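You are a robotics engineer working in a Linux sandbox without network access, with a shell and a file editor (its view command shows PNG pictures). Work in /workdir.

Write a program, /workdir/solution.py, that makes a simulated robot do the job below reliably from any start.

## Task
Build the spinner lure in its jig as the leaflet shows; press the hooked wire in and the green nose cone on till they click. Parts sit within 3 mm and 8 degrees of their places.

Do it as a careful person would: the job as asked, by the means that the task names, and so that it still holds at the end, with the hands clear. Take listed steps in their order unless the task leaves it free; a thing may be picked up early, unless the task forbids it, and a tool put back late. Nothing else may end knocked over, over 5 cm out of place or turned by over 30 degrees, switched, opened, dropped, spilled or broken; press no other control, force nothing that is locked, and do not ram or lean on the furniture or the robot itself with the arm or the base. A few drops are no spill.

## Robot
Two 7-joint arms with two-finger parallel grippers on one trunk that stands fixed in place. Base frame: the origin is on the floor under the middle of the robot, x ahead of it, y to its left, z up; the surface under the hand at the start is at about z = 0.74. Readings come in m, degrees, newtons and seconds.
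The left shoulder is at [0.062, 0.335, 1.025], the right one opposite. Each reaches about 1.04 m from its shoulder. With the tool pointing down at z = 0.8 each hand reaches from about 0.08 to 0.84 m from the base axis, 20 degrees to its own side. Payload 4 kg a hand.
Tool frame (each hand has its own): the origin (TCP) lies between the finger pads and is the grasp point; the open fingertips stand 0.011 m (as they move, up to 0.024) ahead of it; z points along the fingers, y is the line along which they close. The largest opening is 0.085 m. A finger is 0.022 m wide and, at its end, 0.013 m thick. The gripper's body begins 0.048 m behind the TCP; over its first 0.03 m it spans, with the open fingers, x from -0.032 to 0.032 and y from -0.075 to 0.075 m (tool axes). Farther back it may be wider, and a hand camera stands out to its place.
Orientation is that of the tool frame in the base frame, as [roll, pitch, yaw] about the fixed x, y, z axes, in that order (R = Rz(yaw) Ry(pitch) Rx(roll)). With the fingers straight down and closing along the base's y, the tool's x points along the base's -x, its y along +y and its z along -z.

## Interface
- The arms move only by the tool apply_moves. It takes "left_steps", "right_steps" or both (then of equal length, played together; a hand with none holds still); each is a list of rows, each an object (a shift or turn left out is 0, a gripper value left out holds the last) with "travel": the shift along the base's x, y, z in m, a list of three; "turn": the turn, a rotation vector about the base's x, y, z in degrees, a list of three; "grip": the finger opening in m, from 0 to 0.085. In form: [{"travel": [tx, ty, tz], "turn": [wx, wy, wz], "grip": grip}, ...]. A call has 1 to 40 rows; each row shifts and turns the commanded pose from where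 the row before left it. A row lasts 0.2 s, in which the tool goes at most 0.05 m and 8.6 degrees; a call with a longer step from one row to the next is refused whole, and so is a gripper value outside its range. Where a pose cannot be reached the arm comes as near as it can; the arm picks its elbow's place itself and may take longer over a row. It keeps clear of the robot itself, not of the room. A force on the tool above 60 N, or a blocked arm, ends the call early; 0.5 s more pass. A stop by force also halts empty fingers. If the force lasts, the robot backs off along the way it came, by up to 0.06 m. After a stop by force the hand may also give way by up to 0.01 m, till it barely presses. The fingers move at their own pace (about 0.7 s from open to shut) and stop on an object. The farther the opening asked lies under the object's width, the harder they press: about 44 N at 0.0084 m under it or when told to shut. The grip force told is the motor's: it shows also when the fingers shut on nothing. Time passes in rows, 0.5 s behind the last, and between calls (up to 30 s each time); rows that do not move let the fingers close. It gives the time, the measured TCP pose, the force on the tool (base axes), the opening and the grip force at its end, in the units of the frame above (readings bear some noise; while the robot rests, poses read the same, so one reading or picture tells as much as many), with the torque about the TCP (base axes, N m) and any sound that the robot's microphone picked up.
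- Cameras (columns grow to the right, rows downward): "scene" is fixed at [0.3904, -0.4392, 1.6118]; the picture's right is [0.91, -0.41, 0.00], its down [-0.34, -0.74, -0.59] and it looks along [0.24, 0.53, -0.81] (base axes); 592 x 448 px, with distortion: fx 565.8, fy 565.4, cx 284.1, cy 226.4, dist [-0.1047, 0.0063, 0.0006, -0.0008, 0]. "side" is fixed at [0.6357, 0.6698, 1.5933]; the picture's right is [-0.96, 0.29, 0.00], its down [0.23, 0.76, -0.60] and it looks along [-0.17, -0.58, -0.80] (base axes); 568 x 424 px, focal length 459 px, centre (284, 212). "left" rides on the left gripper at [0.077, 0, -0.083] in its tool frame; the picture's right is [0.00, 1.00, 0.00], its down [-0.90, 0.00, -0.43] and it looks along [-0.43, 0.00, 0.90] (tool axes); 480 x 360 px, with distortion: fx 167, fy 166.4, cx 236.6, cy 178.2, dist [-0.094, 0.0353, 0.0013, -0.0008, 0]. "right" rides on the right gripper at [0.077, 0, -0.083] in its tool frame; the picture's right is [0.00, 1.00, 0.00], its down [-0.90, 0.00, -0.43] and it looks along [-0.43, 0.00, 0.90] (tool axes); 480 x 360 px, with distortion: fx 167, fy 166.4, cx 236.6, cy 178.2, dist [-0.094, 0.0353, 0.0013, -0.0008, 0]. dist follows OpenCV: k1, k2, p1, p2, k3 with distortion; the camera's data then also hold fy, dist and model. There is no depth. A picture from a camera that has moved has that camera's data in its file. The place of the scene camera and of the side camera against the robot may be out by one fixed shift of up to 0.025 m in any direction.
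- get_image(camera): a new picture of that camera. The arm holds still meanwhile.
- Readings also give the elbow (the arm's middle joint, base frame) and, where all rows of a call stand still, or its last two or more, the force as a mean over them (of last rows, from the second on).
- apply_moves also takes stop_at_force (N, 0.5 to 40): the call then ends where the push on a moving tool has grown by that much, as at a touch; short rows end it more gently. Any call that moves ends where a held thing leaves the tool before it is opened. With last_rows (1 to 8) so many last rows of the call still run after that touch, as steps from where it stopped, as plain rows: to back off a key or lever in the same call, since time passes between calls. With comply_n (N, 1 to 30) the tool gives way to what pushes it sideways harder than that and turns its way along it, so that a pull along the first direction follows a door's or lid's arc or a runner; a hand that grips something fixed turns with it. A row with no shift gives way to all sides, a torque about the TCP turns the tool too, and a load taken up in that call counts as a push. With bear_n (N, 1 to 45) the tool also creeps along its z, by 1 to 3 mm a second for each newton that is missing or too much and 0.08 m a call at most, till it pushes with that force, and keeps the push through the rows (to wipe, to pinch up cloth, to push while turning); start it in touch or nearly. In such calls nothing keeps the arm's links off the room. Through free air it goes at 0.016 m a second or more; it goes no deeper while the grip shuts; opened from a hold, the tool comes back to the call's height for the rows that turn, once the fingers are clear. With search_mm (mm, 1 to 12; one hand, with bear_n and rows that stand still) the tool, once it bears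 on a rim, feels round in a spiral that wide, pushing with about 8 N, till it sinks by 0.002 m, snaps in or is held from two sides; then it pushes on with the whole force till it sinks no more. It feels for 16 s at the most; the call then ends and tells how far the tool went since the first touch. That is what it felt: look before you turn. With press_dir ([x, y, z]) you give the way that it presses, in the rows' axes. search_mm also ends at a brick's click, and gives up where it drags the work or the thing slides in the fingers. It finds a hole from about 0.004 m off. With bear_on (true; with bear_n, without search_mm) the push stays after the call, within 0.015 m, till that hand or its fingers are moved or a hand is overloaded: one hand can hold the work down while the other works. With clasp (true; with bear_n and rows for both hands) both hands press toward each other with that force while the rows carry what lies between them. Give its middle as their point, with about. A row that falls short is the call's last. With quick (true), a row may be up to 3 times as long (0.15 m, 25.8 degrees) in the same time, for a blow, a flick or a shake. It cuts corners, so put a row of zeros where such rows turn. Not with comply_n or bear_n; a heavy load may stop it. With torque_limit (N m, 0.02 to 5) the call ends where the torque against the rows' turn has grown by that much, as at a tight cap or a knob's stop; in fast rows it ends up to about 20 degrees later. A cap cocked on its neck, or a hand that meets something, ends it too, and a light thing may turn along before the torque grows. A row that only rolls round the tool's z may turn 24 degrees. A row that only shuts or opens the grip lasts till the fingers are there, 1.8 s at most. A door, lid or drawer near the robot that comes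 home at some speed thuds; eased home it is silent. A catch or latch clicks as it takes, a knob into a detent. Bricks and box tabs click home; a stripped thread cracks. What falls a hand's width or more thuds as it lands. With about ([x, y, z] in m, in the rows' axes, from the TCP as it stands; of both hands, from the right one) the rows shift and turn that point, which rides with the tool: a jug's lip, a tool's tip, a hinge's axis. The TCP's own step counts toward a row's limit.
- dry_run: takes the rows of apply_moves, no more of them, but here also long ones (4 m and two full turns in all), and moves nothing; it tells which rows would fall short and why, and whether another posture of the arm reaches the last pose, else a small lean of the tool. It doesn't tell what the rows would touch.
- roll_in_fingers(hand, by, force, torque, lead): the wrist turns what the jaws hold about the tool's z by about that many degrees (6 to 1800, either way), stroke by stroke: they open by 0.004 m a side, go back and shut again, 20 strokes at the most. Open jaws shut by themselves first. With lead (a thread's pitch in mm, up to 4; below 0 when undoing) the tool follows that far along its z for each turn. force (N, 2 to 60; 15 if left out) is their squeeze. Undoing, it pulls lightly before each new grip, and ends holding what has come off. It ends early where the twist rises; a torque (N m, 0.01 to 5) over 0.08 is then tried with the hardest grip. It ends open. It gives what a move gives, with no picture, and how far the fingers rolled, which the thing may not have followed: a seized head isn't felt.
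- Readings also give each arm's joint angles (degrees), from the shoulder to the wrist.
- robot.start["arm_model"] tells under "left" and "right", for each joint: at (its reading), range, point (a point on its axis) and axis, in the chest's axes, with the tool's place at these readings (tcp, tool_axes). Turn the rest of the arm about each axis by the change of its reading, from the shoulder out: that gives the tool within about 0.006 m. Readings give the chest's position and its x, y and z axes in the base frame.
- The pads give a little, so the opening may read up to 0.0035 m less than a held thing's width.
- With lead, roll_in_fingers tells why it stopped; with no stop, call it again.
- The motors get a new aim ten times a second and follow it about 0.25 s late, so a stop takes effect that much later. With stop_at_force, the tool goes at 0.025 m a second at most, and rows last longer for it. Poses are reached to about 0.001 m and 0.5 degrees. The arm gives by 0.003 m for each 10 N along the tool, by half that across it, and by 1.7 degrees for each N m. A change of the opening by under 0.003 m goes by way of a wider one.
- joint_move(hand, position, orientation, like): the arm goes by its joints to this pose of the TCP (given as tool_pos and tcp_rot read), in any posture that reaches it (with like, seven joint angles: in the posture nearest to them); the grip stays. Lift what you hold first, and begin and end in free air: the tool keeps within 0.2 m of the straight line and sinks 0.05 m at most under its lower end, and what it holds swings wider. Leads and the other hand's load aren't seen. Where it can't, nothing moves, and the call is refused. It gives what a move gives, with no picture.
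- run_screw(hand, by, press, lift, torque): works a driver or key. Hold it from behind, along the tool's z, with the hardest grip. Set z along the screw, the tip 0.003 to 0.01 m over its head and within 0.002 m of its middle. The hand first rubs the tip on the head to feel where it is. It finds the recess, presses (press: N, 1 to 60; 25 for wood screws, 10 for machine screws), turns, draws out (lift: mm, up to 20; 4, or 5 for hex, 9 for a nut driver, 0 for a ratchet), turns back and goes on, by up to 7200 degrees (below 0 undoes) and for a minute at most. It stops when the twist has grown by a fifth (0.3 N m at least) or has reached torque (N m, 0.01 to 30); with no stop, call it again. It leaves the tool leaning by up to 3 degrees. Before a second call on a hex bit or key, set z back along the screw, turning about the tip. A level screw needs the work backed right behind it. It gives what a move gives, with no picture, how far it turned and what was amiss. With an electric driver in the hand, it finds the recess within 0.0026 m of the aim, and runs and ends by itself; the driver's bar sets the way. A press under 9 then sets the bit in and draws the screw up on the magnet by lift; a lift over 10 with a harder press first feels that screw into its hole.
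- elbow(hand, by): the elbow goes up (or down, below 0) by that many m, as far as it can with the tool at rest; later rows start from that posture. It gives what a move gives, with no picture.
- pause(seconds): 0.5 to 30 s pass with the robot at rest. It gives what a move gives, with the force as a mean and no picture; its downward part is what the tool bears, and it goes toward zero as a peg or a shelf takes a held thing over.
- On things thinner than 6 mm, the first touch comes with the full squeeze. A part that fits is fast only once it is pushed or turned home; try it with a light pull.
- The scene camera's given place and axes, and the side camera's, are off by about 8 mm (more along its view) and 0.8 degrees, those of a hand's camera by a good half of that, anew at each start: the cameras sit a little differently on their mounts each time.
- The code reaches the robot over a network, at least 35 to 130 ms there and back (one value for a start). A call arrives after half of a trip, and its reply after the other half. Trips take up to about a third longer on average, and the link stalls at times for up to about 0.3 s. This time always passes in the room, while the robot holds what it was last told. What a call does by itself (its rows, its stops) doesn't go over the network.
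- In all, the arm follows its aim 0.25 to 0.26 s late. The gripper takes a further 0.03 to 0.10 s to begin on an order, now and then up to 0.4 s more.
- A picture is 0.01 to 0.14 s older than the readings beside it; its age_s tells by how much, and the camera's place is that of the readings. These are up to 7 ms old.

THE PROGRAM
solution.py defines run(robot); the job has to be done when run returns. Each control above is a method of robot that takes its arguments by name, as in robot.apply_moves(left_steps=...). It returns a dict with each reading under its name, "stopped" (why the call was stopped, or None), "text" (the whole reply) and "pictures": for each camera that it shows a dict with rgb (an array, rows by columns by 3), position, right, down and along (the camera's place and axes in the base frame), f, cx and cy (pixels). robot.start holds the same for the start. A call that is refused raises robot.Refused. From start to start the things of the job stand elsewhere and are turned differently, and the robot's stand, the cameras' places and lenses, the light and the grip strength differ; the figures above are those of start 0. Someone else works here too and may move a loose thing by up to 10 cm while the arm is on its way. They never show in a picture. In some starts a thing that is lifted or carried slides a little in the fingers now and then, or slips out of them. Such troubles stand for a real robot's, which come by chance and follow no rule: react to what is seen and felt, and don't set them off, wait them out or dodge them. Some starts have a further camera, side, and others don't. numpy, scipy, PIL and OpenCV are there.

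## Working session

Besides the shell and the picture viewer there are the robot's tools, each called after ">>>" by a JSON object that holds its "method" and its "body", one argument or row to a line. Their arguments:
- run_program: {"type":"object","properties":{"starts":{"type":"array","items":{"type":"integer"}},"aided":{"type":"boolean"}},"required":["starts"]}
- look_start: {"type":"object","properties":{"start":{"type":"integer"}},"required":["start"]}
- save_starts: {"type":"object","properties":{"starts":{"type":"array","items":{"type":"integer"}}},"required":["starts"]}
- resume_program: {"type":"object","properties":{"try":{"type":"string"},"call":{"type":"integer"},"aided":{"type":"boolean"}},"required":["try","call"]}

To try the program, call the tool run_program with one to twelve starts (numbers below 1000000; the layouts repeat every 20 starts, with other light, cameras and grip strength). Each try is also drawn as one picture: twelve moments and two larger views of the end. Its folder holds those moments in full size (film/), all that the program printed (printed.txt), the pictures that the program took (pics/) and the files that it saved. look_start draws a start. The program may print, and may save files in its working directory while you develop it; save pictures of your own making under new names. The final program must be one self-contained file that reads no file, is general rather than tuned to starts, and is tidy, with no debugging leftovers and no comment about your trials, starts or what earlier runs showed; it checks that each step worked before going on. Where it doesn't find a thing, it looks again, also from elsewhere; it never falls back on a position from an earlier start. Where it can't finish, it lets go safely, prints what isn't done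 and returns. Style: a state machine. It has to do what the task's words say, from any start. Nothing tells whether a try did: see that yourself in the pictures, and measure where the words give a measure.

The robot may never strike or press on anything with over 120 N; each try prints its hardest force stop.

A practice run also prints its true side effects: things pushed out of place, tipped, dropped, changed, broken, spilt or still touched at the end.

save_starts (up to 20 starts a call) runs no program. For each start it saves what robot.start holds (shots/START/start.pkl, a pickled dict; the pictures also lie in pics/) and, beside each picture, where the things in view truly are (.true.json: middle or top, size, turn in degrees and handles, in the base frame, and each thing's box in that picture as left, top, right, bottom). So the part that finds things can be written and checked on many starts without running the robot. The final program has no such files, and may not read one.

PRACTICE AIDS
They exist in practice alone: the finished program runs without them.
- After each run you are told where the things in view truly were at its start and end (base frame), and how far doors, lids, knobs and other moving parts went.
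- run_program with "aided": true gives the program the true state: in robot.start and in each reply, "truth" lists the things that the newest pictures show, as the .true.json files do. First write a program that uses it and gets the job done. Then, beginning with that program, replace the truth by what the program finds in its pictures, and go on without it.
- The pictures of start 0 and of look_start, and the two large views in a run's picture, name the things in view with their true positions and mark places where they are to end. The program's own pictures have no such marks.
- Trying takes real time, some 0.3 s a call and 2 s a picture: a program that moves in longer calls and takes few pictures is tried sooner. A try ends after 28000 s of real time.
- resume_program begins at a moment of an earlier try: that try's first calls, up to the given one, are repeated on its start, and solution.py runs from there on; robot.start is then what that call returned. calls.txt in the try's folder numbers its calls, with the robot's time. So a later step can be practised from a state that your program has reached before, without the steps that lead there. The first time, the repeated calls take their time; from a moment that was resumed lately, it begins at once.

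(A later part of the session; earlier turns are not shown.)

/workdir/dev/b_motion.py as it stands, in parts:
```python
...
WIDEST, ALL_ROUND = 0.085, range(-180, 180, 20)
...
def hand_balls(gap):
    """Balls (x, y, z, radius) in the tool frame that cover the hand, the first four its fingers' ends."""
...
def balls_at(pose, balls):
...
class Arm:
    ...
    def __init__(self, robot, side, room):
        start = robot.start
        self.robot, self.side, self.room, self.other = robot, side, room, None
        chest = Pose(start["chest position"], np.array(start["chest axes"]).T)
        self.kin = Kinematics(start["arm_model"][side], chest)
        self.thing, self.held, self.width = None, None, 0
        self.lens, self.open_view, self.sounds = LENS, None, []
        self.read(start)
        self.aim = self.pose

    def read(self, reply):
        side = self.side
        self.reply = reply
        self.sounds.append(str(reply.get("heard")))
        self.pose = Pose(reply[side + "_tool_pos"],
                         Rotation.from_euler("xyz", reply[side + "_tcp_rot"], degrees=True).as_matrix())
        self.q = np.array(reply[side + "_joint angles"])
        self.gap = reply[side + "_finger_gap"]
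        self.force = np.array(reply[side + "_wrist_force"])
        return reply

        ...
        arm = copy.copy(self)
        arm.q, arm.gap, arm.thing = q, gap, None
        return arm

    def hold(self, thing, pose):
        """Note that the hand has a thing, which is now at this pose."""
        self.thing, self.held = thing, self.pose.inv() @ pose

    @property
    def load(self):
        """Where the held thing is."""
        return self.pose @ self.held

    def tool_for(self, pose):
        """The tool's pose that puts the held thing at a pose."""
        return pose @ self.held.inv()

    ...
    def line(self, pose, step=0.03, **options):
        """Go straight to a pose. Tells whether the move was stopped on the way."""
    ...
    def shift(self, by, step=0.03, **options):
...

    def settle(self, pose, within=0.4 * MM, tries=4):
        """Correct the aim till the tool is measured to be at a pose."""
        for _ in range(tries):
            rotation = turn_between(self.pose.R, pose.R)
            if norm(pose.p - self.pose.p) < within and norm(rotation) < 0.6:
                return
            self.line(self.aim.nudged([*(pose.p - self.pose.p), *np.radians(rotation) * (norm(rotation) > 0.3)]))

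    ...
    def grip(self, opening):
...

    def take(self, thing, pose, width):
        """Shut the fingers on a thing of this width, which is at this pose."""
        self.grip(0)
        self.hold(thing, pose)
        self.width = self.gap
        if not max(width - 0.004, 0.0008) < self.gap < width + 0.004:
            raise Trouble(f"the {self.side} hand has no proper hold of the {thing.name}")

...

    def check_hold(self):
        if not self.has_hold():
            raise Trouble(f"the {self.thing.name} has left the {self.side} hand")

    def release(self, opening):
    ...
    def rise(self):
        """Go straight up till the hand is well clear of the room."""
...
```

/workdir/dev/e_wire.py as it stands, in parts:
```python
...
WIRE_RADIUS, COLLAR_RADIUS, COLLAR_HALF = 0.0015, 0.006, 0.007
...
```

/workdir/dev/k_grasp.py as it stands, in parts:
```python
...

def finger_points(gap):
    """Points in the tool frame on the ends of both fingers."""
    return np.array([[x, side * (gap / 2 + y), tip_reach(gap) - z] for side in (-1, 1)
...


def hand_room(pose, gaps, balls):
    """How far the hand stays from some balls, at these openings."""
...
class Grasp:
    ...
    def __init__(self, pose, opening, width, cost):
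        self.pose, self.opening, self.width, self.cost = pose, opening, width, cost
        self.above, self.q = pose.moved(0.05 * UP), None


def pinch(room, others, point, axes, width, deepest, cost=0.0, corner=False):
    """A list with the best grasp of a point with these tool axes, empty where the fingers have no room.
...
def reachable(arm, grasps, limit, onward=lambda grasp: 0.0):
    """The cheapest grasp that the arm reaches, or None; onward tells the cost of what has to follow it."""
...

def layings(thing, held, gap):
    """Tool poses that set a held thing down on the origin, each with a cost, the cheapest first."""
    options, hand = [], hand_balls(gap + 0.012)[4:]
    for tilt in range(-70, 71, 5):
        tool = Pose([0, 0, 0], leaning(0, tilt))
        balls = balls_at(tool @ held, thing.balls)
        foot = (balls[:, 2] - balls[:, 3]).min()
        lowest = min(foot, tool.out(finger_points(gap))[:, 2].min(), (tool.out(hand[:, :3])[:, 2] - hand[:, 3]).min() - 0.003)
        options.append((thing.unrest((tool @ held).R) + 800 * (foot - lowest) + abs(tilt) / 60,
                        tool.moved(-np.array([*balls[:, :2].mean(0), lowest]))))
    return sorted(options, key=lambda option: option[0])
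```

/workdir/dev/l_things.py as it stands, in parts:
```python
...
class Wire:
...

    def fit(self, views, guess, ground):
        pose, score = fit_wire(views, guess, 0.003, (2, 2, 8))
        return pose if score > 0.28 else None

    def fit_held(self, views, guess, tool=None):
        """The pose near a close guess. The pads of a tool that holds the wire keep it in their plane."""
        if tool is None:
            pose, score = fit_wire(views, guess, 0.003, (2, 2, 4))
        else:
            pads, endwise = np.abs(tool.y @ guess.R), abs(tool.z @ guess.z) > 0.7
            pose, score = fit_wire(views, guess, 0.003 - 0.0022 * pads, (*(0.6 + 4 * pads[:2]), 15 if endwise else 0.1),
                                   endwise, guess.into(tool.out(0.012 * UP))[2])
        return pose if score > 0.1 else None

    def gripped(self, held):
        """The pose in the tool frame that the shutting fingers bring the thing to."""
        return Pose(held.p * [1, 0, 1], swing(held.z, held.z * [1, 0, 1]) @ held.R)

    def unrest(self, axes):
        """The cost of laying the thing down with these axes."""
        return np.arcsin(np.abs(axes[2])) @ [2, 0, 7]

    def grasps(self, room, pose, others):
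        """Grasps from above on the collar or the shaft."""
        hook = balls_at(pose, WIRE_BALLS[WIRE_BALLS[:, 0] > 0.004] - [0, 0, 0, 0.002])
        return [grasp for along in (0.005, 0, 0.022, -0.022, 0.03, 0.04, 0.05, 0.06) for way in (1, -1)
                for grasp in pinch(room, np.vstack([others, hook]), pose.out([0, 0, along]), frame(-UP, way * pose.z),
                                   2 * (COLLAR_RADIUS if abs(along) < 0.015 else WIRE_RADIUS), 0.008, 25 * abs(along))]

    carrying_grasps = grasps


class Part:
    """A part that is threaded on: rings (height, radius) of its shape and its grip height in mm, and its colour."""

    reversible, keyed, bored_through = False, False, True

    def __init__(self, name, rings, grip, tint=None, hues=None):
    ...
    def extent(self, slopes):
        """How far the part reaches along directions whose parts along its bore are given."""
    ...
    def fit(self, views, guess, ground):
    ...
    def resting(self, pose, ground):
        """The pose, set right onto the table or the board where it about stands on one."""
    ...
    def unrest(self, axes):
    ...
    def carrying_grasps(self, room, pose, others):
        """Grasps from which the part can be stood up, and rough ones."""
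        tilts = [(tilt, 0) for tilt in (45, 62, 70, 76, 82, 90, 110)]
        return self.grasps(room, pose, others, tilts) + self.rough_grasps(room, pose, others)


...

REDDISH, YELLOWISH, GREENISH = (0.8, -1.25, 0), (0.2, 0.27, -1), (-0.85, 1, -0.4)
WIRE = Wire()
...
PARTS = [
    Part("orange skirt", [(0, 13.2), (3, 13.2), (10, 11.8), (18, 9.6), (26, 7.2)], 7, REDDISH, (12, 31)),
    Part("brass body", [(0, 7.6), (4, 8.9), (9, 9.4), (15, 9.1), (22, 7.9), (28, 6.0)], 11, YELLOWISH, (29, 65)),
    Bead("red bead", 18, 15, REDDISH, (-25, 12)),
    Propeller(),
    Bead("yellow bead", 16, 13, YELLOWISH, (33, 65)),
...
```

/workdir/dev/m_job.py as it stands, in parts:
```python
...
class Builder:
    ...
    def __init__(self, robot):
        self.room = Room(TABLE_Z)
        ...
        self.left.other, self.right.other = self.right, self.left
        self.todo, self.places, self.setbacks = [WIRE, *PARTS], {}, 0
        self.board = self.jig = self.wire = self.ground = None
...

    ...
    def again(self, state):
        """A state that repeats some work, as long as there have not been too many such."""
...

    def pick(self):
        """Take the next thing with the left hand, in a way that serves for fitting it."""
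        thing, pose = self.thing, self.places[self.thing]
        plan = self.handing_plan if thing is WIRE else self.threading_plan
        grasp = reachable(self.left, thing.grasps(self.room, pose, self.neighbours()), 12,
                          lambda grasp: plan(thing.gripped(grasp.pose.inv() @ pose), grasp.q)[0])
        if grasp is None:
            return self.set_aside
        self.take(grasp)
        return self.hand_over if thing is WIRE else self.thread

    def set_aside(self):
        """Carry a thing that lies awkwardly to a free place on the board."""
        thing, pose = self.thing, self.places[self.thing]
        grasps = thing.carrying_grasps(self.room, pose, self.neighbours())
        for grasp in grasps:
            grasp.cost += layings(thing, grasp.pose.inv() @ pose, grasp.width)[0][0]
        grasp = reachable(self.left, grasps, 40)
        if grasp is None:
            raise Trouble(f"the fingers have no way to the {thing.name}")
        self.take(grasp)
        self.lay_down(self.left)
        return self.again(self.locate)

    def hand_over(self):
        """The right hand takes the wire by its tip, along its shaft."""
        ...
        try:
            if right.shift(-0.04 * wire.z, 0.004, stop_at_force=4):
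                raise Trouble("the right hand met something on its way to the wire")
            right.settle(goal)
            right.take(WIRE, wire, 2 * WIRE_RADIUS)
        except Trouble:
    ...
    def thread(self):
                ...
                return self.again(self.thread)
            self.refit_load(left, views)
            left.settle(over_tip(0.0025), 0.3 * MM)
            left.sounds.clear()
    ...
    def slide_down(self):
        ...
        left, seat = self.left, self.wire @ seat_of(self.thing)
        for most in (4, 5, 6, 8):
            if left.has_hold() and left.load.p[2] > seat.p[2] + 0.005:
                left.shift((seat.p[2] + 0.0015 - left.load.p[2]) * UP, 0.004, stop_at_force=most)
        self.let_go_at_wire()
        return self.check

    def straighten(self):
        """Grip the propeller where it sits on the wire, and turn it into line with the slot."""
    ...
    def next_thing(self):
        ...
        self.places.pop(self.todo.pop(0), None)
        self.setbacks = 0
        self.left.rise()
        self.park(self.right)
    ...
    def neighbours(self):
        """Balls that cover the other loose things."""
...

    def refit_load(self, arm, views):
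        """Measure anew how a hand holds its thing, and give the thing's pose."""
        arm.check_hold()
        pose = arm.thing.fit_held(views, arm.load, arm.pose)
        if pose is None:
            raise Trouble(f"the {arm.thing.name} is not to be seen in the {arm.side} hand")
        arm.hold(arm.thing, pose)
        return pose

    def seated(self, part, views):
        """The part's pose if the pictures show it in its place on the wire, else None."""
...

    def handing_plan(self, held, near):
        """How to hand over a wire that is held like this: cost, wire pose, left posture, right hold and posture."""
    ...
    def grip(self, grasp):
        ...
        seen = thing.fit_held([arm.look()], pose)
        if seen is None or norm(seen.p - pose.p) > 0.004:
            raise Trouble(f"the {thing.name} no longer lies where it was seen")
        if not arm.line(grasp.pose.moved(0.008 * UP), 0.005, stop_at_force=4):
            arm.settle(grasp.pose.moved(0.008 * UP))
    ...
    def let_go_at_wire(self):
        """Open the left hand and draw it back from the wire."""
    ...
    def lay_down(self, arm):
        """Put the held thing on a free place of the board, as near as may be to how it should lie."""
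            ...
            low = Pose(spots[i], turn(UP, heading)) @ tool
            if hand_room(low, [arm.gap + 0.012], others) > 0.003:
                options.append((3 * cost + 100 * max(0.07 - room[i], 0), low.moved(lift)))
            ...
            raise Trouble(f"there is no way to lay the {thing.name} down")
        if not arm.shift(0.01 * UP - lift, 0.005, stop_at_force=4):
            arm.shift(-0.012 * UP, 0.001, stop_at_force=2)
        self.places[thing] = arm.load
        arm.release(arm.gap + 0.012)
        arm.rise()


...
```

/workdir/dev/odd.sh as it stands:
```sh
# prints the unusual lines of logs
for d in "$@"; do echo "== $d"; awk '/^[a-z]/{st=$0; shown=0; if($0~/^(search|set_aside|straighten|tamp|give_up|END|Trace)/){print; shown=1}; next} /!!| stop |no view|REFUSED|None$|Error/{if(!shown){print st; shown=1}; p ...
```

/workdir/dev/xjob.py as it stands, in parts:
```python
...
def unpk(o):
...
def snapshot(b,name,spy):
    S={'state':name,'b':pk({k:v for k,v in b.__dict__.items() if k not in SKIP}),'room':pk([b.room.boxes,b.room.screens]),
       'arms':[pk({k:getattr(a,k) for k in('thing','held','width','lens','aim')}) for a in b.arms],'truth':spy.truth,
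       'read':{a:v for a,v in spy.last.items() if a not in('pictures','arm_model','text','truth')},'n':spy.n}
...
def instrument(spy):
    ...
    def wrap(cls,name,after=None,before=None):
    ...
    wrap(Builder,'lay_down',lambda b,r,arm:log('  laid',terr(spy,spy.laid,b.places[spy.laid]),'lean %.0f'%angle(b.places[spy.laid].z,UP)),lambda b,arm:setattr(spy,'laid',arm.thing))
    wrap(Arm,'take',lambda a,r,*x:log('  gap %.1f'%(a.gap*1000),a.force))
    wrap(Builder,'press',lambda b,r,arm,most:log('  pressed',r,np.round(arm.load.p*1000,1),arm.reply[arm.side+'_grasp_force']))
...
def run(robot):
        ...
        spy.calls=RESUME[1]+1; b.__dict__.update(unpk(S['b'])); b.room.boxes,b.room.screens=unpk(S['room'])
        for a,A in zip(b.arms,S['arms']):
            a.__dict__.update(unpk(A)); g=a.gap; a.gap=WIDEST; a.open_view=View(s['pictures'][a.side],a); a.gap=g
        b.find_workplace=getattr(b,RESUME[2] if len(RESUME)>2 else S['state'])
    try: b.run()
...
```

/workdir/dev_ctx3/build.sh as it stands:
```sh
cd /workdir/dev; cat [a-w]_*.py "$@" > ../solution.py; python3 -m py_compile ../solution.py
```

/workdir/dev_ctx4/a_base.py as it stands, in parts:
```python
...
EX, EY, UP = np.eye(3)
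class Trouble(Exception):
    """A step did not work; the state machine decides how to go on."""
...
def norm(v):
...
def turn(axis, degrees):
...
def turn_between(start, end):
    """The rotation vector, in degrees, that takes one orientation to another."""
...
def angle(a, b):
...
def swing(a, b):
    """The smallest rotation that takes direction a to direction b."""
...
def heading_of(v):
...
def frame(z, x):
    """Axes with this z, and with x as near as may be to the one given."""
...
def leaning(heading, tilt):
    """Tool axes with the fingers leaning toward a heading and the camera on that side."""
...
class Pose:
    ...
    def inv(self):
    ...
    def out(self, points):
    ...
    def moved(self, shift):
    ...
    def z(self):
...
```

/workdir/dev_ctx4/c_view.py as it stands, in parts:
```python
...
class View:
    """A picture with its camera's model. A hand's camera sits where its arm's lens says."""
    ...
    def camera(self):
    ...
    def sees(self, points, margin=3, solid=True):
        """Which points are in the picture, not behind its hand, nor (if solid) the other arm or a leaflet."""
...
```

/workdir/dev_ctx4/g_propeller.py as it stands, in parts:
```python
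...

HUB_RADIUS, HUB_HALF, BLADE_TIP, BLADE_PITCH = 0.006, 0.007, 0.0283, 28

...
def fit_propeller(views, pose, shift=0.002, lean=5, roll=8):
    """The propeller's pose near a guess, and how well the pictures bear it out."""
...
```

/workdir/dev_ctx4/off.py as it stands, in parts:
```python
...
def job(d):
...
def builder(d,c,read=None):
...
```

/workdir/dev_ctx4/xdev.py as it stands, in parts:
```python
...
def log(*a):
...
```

View /workdir/v/a.png

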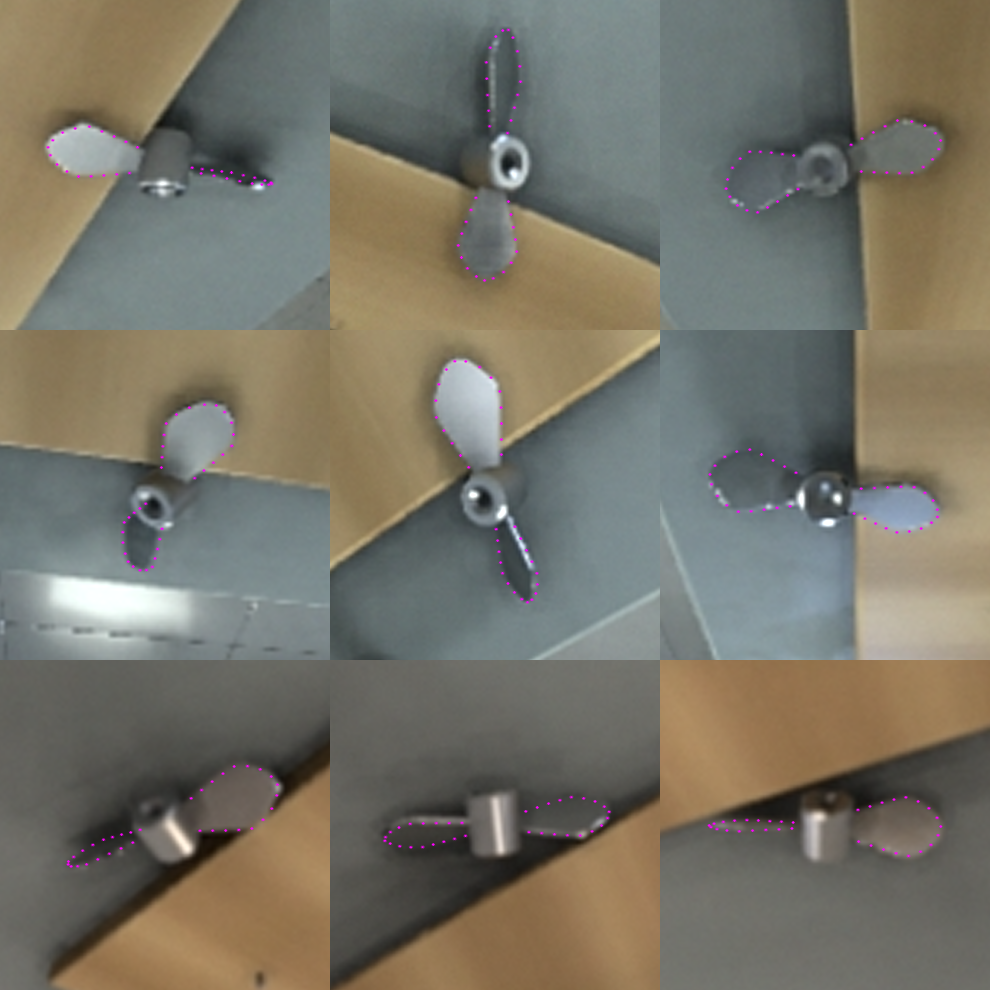

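```bash
cd /workdir/dev; cat > sub.py <<'EOF'
def sub(f,a,b,all=False):
    s=open(f).read(); assert s.count(a)==1 or (all and s.count(a)),(f,a,s.count(a)); open(f,'w').write(s.replace(a,b))
def between(f,a,b,new):
    s=open(f).read(); i=s.index(a); j=s.index(b,i+1) if b else len(s); open(f,'w').write(s[:i]+new+s[j:])
EOF
python3 - <<'EOF'
exec(open('/workdir/dev/sub.py').read())
# motion
sub('b_motion.py','''    def settle(self''','''    def creep(self, pose, step, forces=(3.5, 5)):
        """Go straight to a pose, pushing with no more than each force in turn. Tells whether the tool got there."""
        return any(not self.line(pose, step, stop_at_force=force) for force in forces)

    def settle(self''')
between('b_motion.py','    def take(self','    def check_hold','''    def take(self, thing, pose, narrowest, widest):
        """Shut the fingers on a thing at this pose, whose width in the grip should lie between two bounds."""
        self.grip(0)
        self.thing, self.held = thing, thing.gripped(self.pose.inv() @ pose, self.gap)
        self.width, self.dropped = max(self.gap, 0.5 * narrowest), False
        if not max(narrowest - 0.004, 0.5 * narrowest - 0.0007) < self.gap < widest + 0.004:
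            raise Trouble(f"the {self.side} hand has no proper hold of the {thing.name}")

    def has_hold(self):
        return self.thing is not None and not self.dropped and self.gap > 0.6 * self.width - 0.0008

''')
sub('b_motion.py','self.width, self.dropped = max(self.gap, 0.5 * narrowest), False','self.width, self.dropped = max(self.gap, narrowest), False')
sub('b_motion.py','self.thing, self.held, self.width = None, None, 0','self.thing, self.held, self.width, self.dropped = None, None, 0, False')
sub('b_motion.py','''        self.sounds.append(str(reply.get("heard")))
''','''        self.sounds.append(str(reply.get("heard")))
        self.dropped |= "left the tool" in str(reply.get("stopped"))
''')
# grasps
sub('k_grasp.py','''        self.pose, self.opening, self.width, self.cost = pose, opening, width, cost
''','''        self.pose, self.opening, self.cost = pose, opening, cost
        self.width = self.narrowest = width
''')
between('k_grasp.py','def layings',None,'''def layings(thing, held, gap):
    """Tool poses that set a held thing down on the origin, each with a cost, the cheapest first."""
    options, hand = [], hand_balls(gap + LET_GO)[4:]
    fingers = np.vstack([finger_points(gap), finger_points(gap + LET_GO)])
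    for axis, lean in [(EY, lean) for lean in range(-70, 71, 5)] + [(EX, lean) for lean in range(-40, 41, 5) if lean]:
        tool = Pose([0, 0, 0], turn(axis, lean) @ leaning(0, 0))
        balls = balls_at(tool @ held, thing.balls)
        foot = (balls[:, 2] - balls[:, 3]).min()
        lowest = min(foot, tool.out(fingers)[:, 2].min(), (tool.out(hand[:, :3])[:, 2] - hand[:, 3]).min() - 0.002)
        options.append((thing.unrest((tool @ held).R) + 700 * (foot - lowest) + abs(lean) / 60,
                        tool.moved(-np.array([*balls[:, :2].mean(0), lowest]))))
    return sorted(options, key=lambda option: option[0])


''')
sub('k_grasp.py','def finger_points(gap):','LET_GO = 0.009\n\n\ndef finger_points(gap):')
# things
sub('l_things.py','''    def gripped(self, held):
        """The pose in the tool frame that the shutting fingers bring the thing to."""''','''    def gripped(self, held, gap):
        """The pose in the tool frame that the fingers bring the thing to as they shut to a gap."""''')
sub('l_things.py','''    def gripped(self, held):
        flip''','''    def gripped(self, held, gap):
        flip''')
sub('l_things.py','tilts = [(tilt, 0) for tilt in (45, 62, 70, 76, 82, 90, 110)]','tilts = [(tilt, 0) for tilt in (0, 20, 45, 62, 70, 76, 82, 90, 110)]')
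between('l_things.py','''    def fit(self, views, guess, ground):
        pose, score = max((fit_prop''','REDDISH, YELLOWISH','''    def fit(self, views, guess, ground):
        pose, score = max((fit_propeller(views, guess @ Pose([0, 0, 0], turn(EX, roll)))
                           for roll in (0, -25, 25, -55, 55, 90)), key=lambda result: result[1])
        if angle(pose.z, UP) < 11:
            pose = Pose(pose.p, swing(pose.z, UP) @ pose.R)
        return self.resting(pose, ground) if score > 0.33 else None

    def fit_held(self, views, guess, tool=None):
        pose, score = fit_propeller(views, guess, np.array([0.002, 0.001, 0.0007]), 3, 3)
        bore = guess.z if min(angle(pose.z, guess.z), angle(pose.z, -guess.z)) < 11 else pose.z
        above = [view for view in views if angle(view.camera.p - pose.p, bore) < 35 and view.sees(pose.p[None], 0)[0]]
        blades = fit_propeller(above, pose, 0.0007, 2, 2)[0].x if 0 < len(above) < len(views) else pose.x
        return Pose(pose.p, frame(bore, blades)) if score > 0.2 else None

    def gripped(self, held, gap):
        if gap > HUB_RADIUS:
            return super().gripped(held, gap) if abs(held.p[0]) < 0.013 else held
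        side = -np.sign(held.p @ held.x)
        middle, face = held.out([side * BLADE_MIDDLE, 0, 0]), held.R @ turn(EX, side * BLADE_PITCH) @ UP
        return Pose(middle * [1, 0, 1], swing(face, np.sign(face[1]) * EY)) @ Pose(held.p - middle, held.R)

    def holds(self, pose):
        return [(0, self.width, 0), (180, self.width, 0), (90, 2 * BLADE_TIP, 4), (270, 2 * BLADE_TIP, 4)]

    def rough_grasps(self, room, pose, others):
        """Grasps across a blade, the steeper the better. The fingers may turn it till it lies flat between them."""
        grasps = []
        for side, way in itertools.product((-1, 1), (0, 180)):
            slope = abs((pose.R @ turn(EX, side * BLADE_PITCH))[2, 1])
            grasps += pinch(room, others, pose.out([side * BLADE_MIDDLE, 0, 0]), leaning(heading_of(pose.x) + way, 0),
                            0.002 + 0.016 * np.sqrt(1 - slope ** 2), 0.004, 2 - 2 * slope)
        for grasp in grasps:
            grasp.narrowest = 0.0008
        return grasps


''')
sub('g_propeller.py','HUB_RADIUS, HUB_HALF, BLADE_TIP, BLADE_PITCH = 0.006, 0.007, 0.0283, 28','HUB_RADIUS, HUB_HALF = 0.006, 0.007\nBLADE_MIDDLE, BLADE_TIP, BLADE_PITCH = 0.021, 0.0283, 28')
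# job
between('m_job.py','    def pick(self)','    def hand_over','''    def pick(self):
        """Take the next thing with the left hand, in a way that serves for fitting it."""
        thing, pose = self.thing, self.places[self.thing]
        plan = self.handing_plan if thing is WIRE else self.threading_plan
        grasp = self.choose(thing.grasps(self.room, pose, self.neighbours()), 5.5 + self.setbacks,
                            lambda grasp: plan(self.held_by(grasp), grasp.q)[0])
        if grasp is None:
            return self.set_aside
        self.take(grasp)
        return self.hand_over if thing is WIRE else self.thread

    def set_aside(self):
        """Carry a thing that lies awkwardly to a free place on the board, and stand it up there."""
        grasps = self.thing.carrying_grasps(self.room, self.places[self.thing], self.neighbours())
        for grasp in grasps:
            grasp.cost += layings(self.thing, self.held_by(grasp), grasp.narrowest)[0][0]
        grasp = self.choose(grasps, 40)
        if grasp is None:
            raise Trouble(f"the fingers have no way to the {self.thing.name}")
        self.take(grasp)
        self.lay_down(self.left)
        return self.again(self.locate)

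''')
sub('m_job.py','''    def handing_plan(self''','''    def choose(self, grasps, limit, onward=lambda grasp: 0.0):
        """The best grasp that the left hand reaches, or None. Those like one that was tried count less."""
        for grasp, tried in itertools.product(grasps, self.tried):
            grasp.cost += 2 * (norm(grasp.pose.p - tried.p) < 0.012 and norm(turn_between(grasp.pose.R, tried.R)) < 25)
        return reachable(self.left, grasps, limit, onward)

    def held_by(self, grasp):
        """How the hand would hold the next thing."""
        return self.thing.gripped(grasp.pose.inv() @ self.places[self.thing], grasp.narrowest)

    def handing_plan(self''')
sub('m_job.py','self.todo, self.places, self.setbacks = [WIRE, *PARTS], {}, 0','self.todo, self.places, self.tried, self.setbacks = [WIRE, *PARTS], {}, [], 0')
sub('m_job.py','''        self.setbacks = 0
''','''        self.tried, self.setbacks = [], 0
''')
sub('m_job.py','right.take(WIRE, wire, 2 * WIRE_RADIUS)','right.take(WIRE, wire, 2 * WIRE_RADIUS, 2 * WIRE_RADIUS)')
sub('m_job.py','''            if right.shift(-0.04 * wire.z, 0.004, stop_at_force=4):''','''            if not right.creep(right.aim.moved(-0.04 * wire.z), 0.004):''')
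between('m_job.py','''        if not arm.line(grasp.pose.moved(0.008''','    def take(self','''        self.tried.append(grasp.pose)
        if arm.creep(grasp.pose.moved(0.008 * UP), 0.005):
            arm.settle(grasp.pose.moved(0.008 * UP))
            if not arm.creep(arm.aim.moved(-0.008 * UP), 0.002) or arm.force[2] > 1.8:
                arm.shift(0.0007 * UP)
        if norm(arm.pose.p - grasp.pose.p) > 0.003:
            raise Trouble(f"the fingers met something over the {thing.name}")
        arm.take(thing, pose, grasp.narrowest, grasp.width)

''')
between('m_job.py','    def refit_load(self','    def seated','''    def refit_load(self, arm, views):
        """Measure anew how a hand holds its thing, where the pictures show it, and give the thing's pose."""
        arm.check_hold()
        arm.hold(arm.thing.fit_held(views, arm.load, arm.pose) or arm.load)
        return arm.load

''')
between('b_motion.py','    def hold(self','    @property','''    def hold(self, pose):
        """Note that the held thing is now at this pose."""
        self.held = self.pose.inv() @ pose

''')
sub('m_job.py','''            self.refit_load(left, views)
''','''            if angle(self.refit_load(left, views).z, UP) > 15:
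                left.rise()
                return self.again(self.thread)
''')
between('m_job.py','''        for most in (4, 5, 6, 8):''','''        self.let_go_at_wire()
        return self.check

    def straighten''','''        if left.load.p[2] > seat.p[2] + 0.005:
            left.creep(left.aim.moved((seat.p[2] + 0.0015 - left.load.p[2]) * UP), 0.004, (4, 5, 7))
''')
sub('m_job.py','''        arm.release(arm.gap + 0.012)
        arm.rise()
''','''        arm.release(arm.gap + LET_GO)
        arm.shift(-0.015 * arm.pose.z, 0.005)
        arm.rise()
''')
sub('m_job.py','hand_room(low, [arm.gap + 0.012], others)','hand_room(low, [arm.gap + LET_GO], others)')
sub('m_job.py','''        if not arm.shift(0.01 * UP - lift, 0.005, stop_at_force=4):
            arm.shift(-0.012 * UP, 0.001, stop_at_force=2)
''','''        if arm.creep(arm.aim.moved(0.008 * UP - lift), 0.005):
            arm.shift(-0.0085 * UP, 0.001, stop_at_force=2.5)
''')
sub('xjob.py',"('thing','held','width','lens','aim')","('thing','held','width','lens','aim','dropped')")
sub('off.py',"    for a,A in zip(b.arms,S['arms']):\n        a.__dict__.update(unpk(A)); g=a.gap; a.gap=WIDEST; a.open_view=View(s['pictures'][a.side],a); a.gap=g\n    return b","    for a,A in zip(b.arms,S['arms']):\n        a.__dict__.update(unpk(A)); g=a.gap; a.gap=WIDEST; a.open_view=View(s['pictures'][a.side],a); a.gap=g\n    return b")
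sub('xjob.py',"    wrap(Arm,'take',lambda a,r,*x:log('  gap %.1f'%(a.gap*1000),a.force))","    wrap(Arm,'grip',lambda a,r,o:o==0 and log('  gap %.1f'%(a.gap*1000),a.force))\n    for c in (Wire,Part,Propeller): wrap(c,'fit_held',lambda t,r,*x:r is None and log('    unseen',t.name))")
sub('odd.sh','no view|','no view|unseen|')
EOF
cat > /tmp/t3.py <<'EOF'
exec(open('off.py').read())
P=PARTS[3]
for run,c in (('020_start48',272),('020_start49',242),('020_start45',237),('020_start20',248)):
    b,T=builder(run,c); pose=b.places[P]
    G=P.grasps(b.room,pose,b.neighbours()); print(run,' direct',[(round(g.cost,1),round(g.width*1000),round(heading_of(g.pose.x)),round(angle(g.pose.z,-UP))) for g in G])
    G=P.carrying_grasps(b.room,pose,b.neighbours())
    for g in G:
        h=b.held_by(g); c,tool=layings(P,h,g.narrowest)[0]; Q=tool@h
        print('   carry %.1f w %.0f head %.0f tilt %.0f'%(g.cost,g.width*1000,heading_of(g.pose.x),angle(g.pose.z,-UP)),'lay %.1f'%c,np.round(tool.z,2),'lean %.0f'%angle(Q.z,UP),'drop %.1f'%(1000*(Q.p[2]-P.extent(-Q.z[2]))))
V=job('020_start44'); W=[v for v in V if v.tag=='thread:propeller'][:3]; t=W[0].truth['lure propeller']; g=Pose(t['centre'],turn(UP,t['yaw']))
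print(fit_propeller(W,g,np.array([0.002, 0.001, 0.0007]),3,3)[1],[round(fit_propeller([w],g,np.array([0.002, 0.001, 0.0007]),3,3)[1],2) for w in W])
V=job('020_start48'); W=[v for v in V if v.tag=='set_aside:propeller'][:5]; b,T=builder('020_start48',272); g=b.places[P]
for w in W: p,s=fit_propeller([w],g,np.array([0.002, 0.001, 0.0007]),3,3); print('%.2f'%s,np.round((p.p-g.p)*1000,1))
EOF
python3 /tmp/t3.py | sed 's/np.float64//g'
```

```text
020_start48  direct []
   carry 0.3 w 11 head 14 tilt 0 lay 6.4 [ 0.    0.64 -0.77] lean 22 drop 5.3
   carry 0.3 w 11 head -166 tilt 0 lay 6.4 [ 0.   -0.64 -0.77] lean 22 drop 5.3
020_start49  direct []
   carry 0.4 w 11 head 78 tilt 0 lay 6.4 [ 0.   -0.64 -0.77] lean 22 drop 5.4
   carry 0.4 w 11 head -102 tilt 0 lay 6.4 [ 0.    0.64 -0.77] lean 22 drop 5.4
020_start45  direct []
020_start20  direct [((10.2), 57, -68, 50), ((7.8), 57, -68, 62)]
   carry 7.6 w 57 head 112 tilt 0 lay 0.0 [ 0.  0. -1.] lean 0 drop 1.0
   carry 10.5 w 57 head 112 tilt 20 lay 0.3 [ 0.34  0.   -0.94] lean 0 drop 1.0
   carry 5.8 w 57 head -68 tilt 62 lay 1.1 [ 0.82  0.   -0.57] lean 7 drop 0.5
0.22046850456546035 [(0.23), (0.35), (0.36)]
0.51 [ 0.7 -0.1 -0.1]
0.41 [ 1.1 -1.8  2.3]
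0.42 [-1.3 -1.8 -3.1]
0.46 [-1.9 -1.9 -4.6]
0.45 [ 0.6 -1.7 -0.2]
```

```bash
cd /workdir/dev; python3 - <<'EOF'
exec(open('/workdir/dev/sub.py').read())
between('l_things.py','''        grasps = []
        for side, way in''','''        for grasp in grasps:
            grasp.narrowest''','''        grasps = []
        for side, way, out, lean in itertools.product((-1, 1), (0, 180), (0, 0.007), (0, -14, 14)):
            chord, axes = pose.R @ turn(EX, side * BLADE_PITCH) @ EY, leaning(heading_of(pose.x) + way, 0) @ turn(EX, lean)
            point, flat = pose.out([side * (BLADE_MIDDLE + out), 0, 0]) + 0.002 * chord[2] * chord, abs(chord @ axes[:, 1])
            grasps += pinch(room, others, point, axes, 0.001 + (0.016 - 0.004 * abs(chord[2])) * flat, 0.0045,
                            2 * flat + 80 * out + abs(lean) / 14)
''')
sub('m_job.py','norm(seen.p - pose.p) > 0.004:','norm((seen.p - pose.p) * [1, 1, 0.4]) > 0.005:')
EOF
sed -i '/^V=job/,$d' /tmp/t3.py; sed -i 's/    for g in G:/    for g in sorted(G,key=lambda g:g.cost)[::2][:5]:/' /tmp/t3.py; python3 /tmp/t3.py | sed 's/np.float64//g'; sh build.sh xdev.py xjob.py
```

```text
020_start48  direct []
   carry 1.1 w 8 head 14 tilt 0 lay 5.8 [ 0.    0.64 -0.77] lean 22 drop 4.5
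   carry 1.6 w 8 head 14 tilt 0 lay 6.1 [ 0.    0.64 -0.77] lean 22 drop 5.0
   carry 3.0 w 5 head 14 tilt 14 lay 4.8 [ 0.    0.64 -0.77] lean 22 drop 3.0
   carry 4.3 w 5 head 14 tilt 14 lay 5.0 [ 0.    0.64 -0.77] lean 22 drop 3.3
   carry 4.6 w 10 head 14 tilt 14 lay 5.1 [ 0.    0.57 -0.82] lean 27 drop 2.4
020_start49  direct []
   carry 1.1 w 8 head -102 tilt 0 lay 5.9 [ 0.    0.64 -0.77] lean 22 drop 4.7
   carry 1.7 w 8 head -102 tilt 0 lay 6.3 [ 0.    0.64 -0.77] lean 22 drop 5.1
   carry 3.3 w 5 head 78 tilt 14 lay 5.0 [ 0.   -0.64 -0.77] lean 22 drop 3.3
   carry 4.8 w 5 head 78 tilt 14 lay 5.0 [ 0.   -0.64 -0.77] lean 22 drop 3.3
   carry 5.0 w 11 head 78 tilt 14 lay 5.0 [ 0.   -0.57 -0.82] lean 27 drop 2.4
020_start45  direct []
   carry 2.4 w 6 head 157 tilt 0 lay 4.9 [ 0.    0.64 -0.77] lean 22 drop 3.2
   carry 3.4 w 3 head 157 tilt 14 lay 3.8 [ 0.    0.64 -0.77] lean 22 drop 1.6
   carry 4.4 w 3 head 157 tilt 14 lay 3.7 [ 0.    0.64 -0.77] lean 22 drop 1.5
   carry 6.6 w 8 head 157 tilt 14 lay 3.7 [ 0.    0.64 -0.77] lean 22 drop 1.5
020_start20  direct [((10.2), 57, -68, 50), ((7.8), 57, -68, 62)]
   carry 2.3 w 13 head 22 tilt 0 lay 5.5 [ 0.   -0.64 -0.77] lean 22 drop 4.0
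   carry 2.8 w 13 head -158 tilt 0 lay 5.5 [ 0.    0.64 -0.77] lean 22 drop 4.0
   carry 5.8 w 57 head -68 tilt 62 lay 1.1 [ 0.82  0.   -0.57] lean 7 drop 0.5
   carry 8.1 w 11 head 22 tilt 14 lay 3.6 [ 0.   -0.64 -0.77] lean 22 drop 1.4
   carry 8.7 w 11 head -158 tilt 14 lay 3.6 [ 0.    0.64 -0.77] lean 22 drop 1.4
```

```bash
cd /workdir/dev; sed -i 's/(90, 2 \* BLADE_TIP, 4), (270, 2 \* BLADE_TIP, 4)/(90, 2 * BLADE_TIP, 5), (270, 2 * BLADE_TIP, 5)/' l_things.py; sh build.sh xdev.py xjob.py
```

```text
(no output)
```

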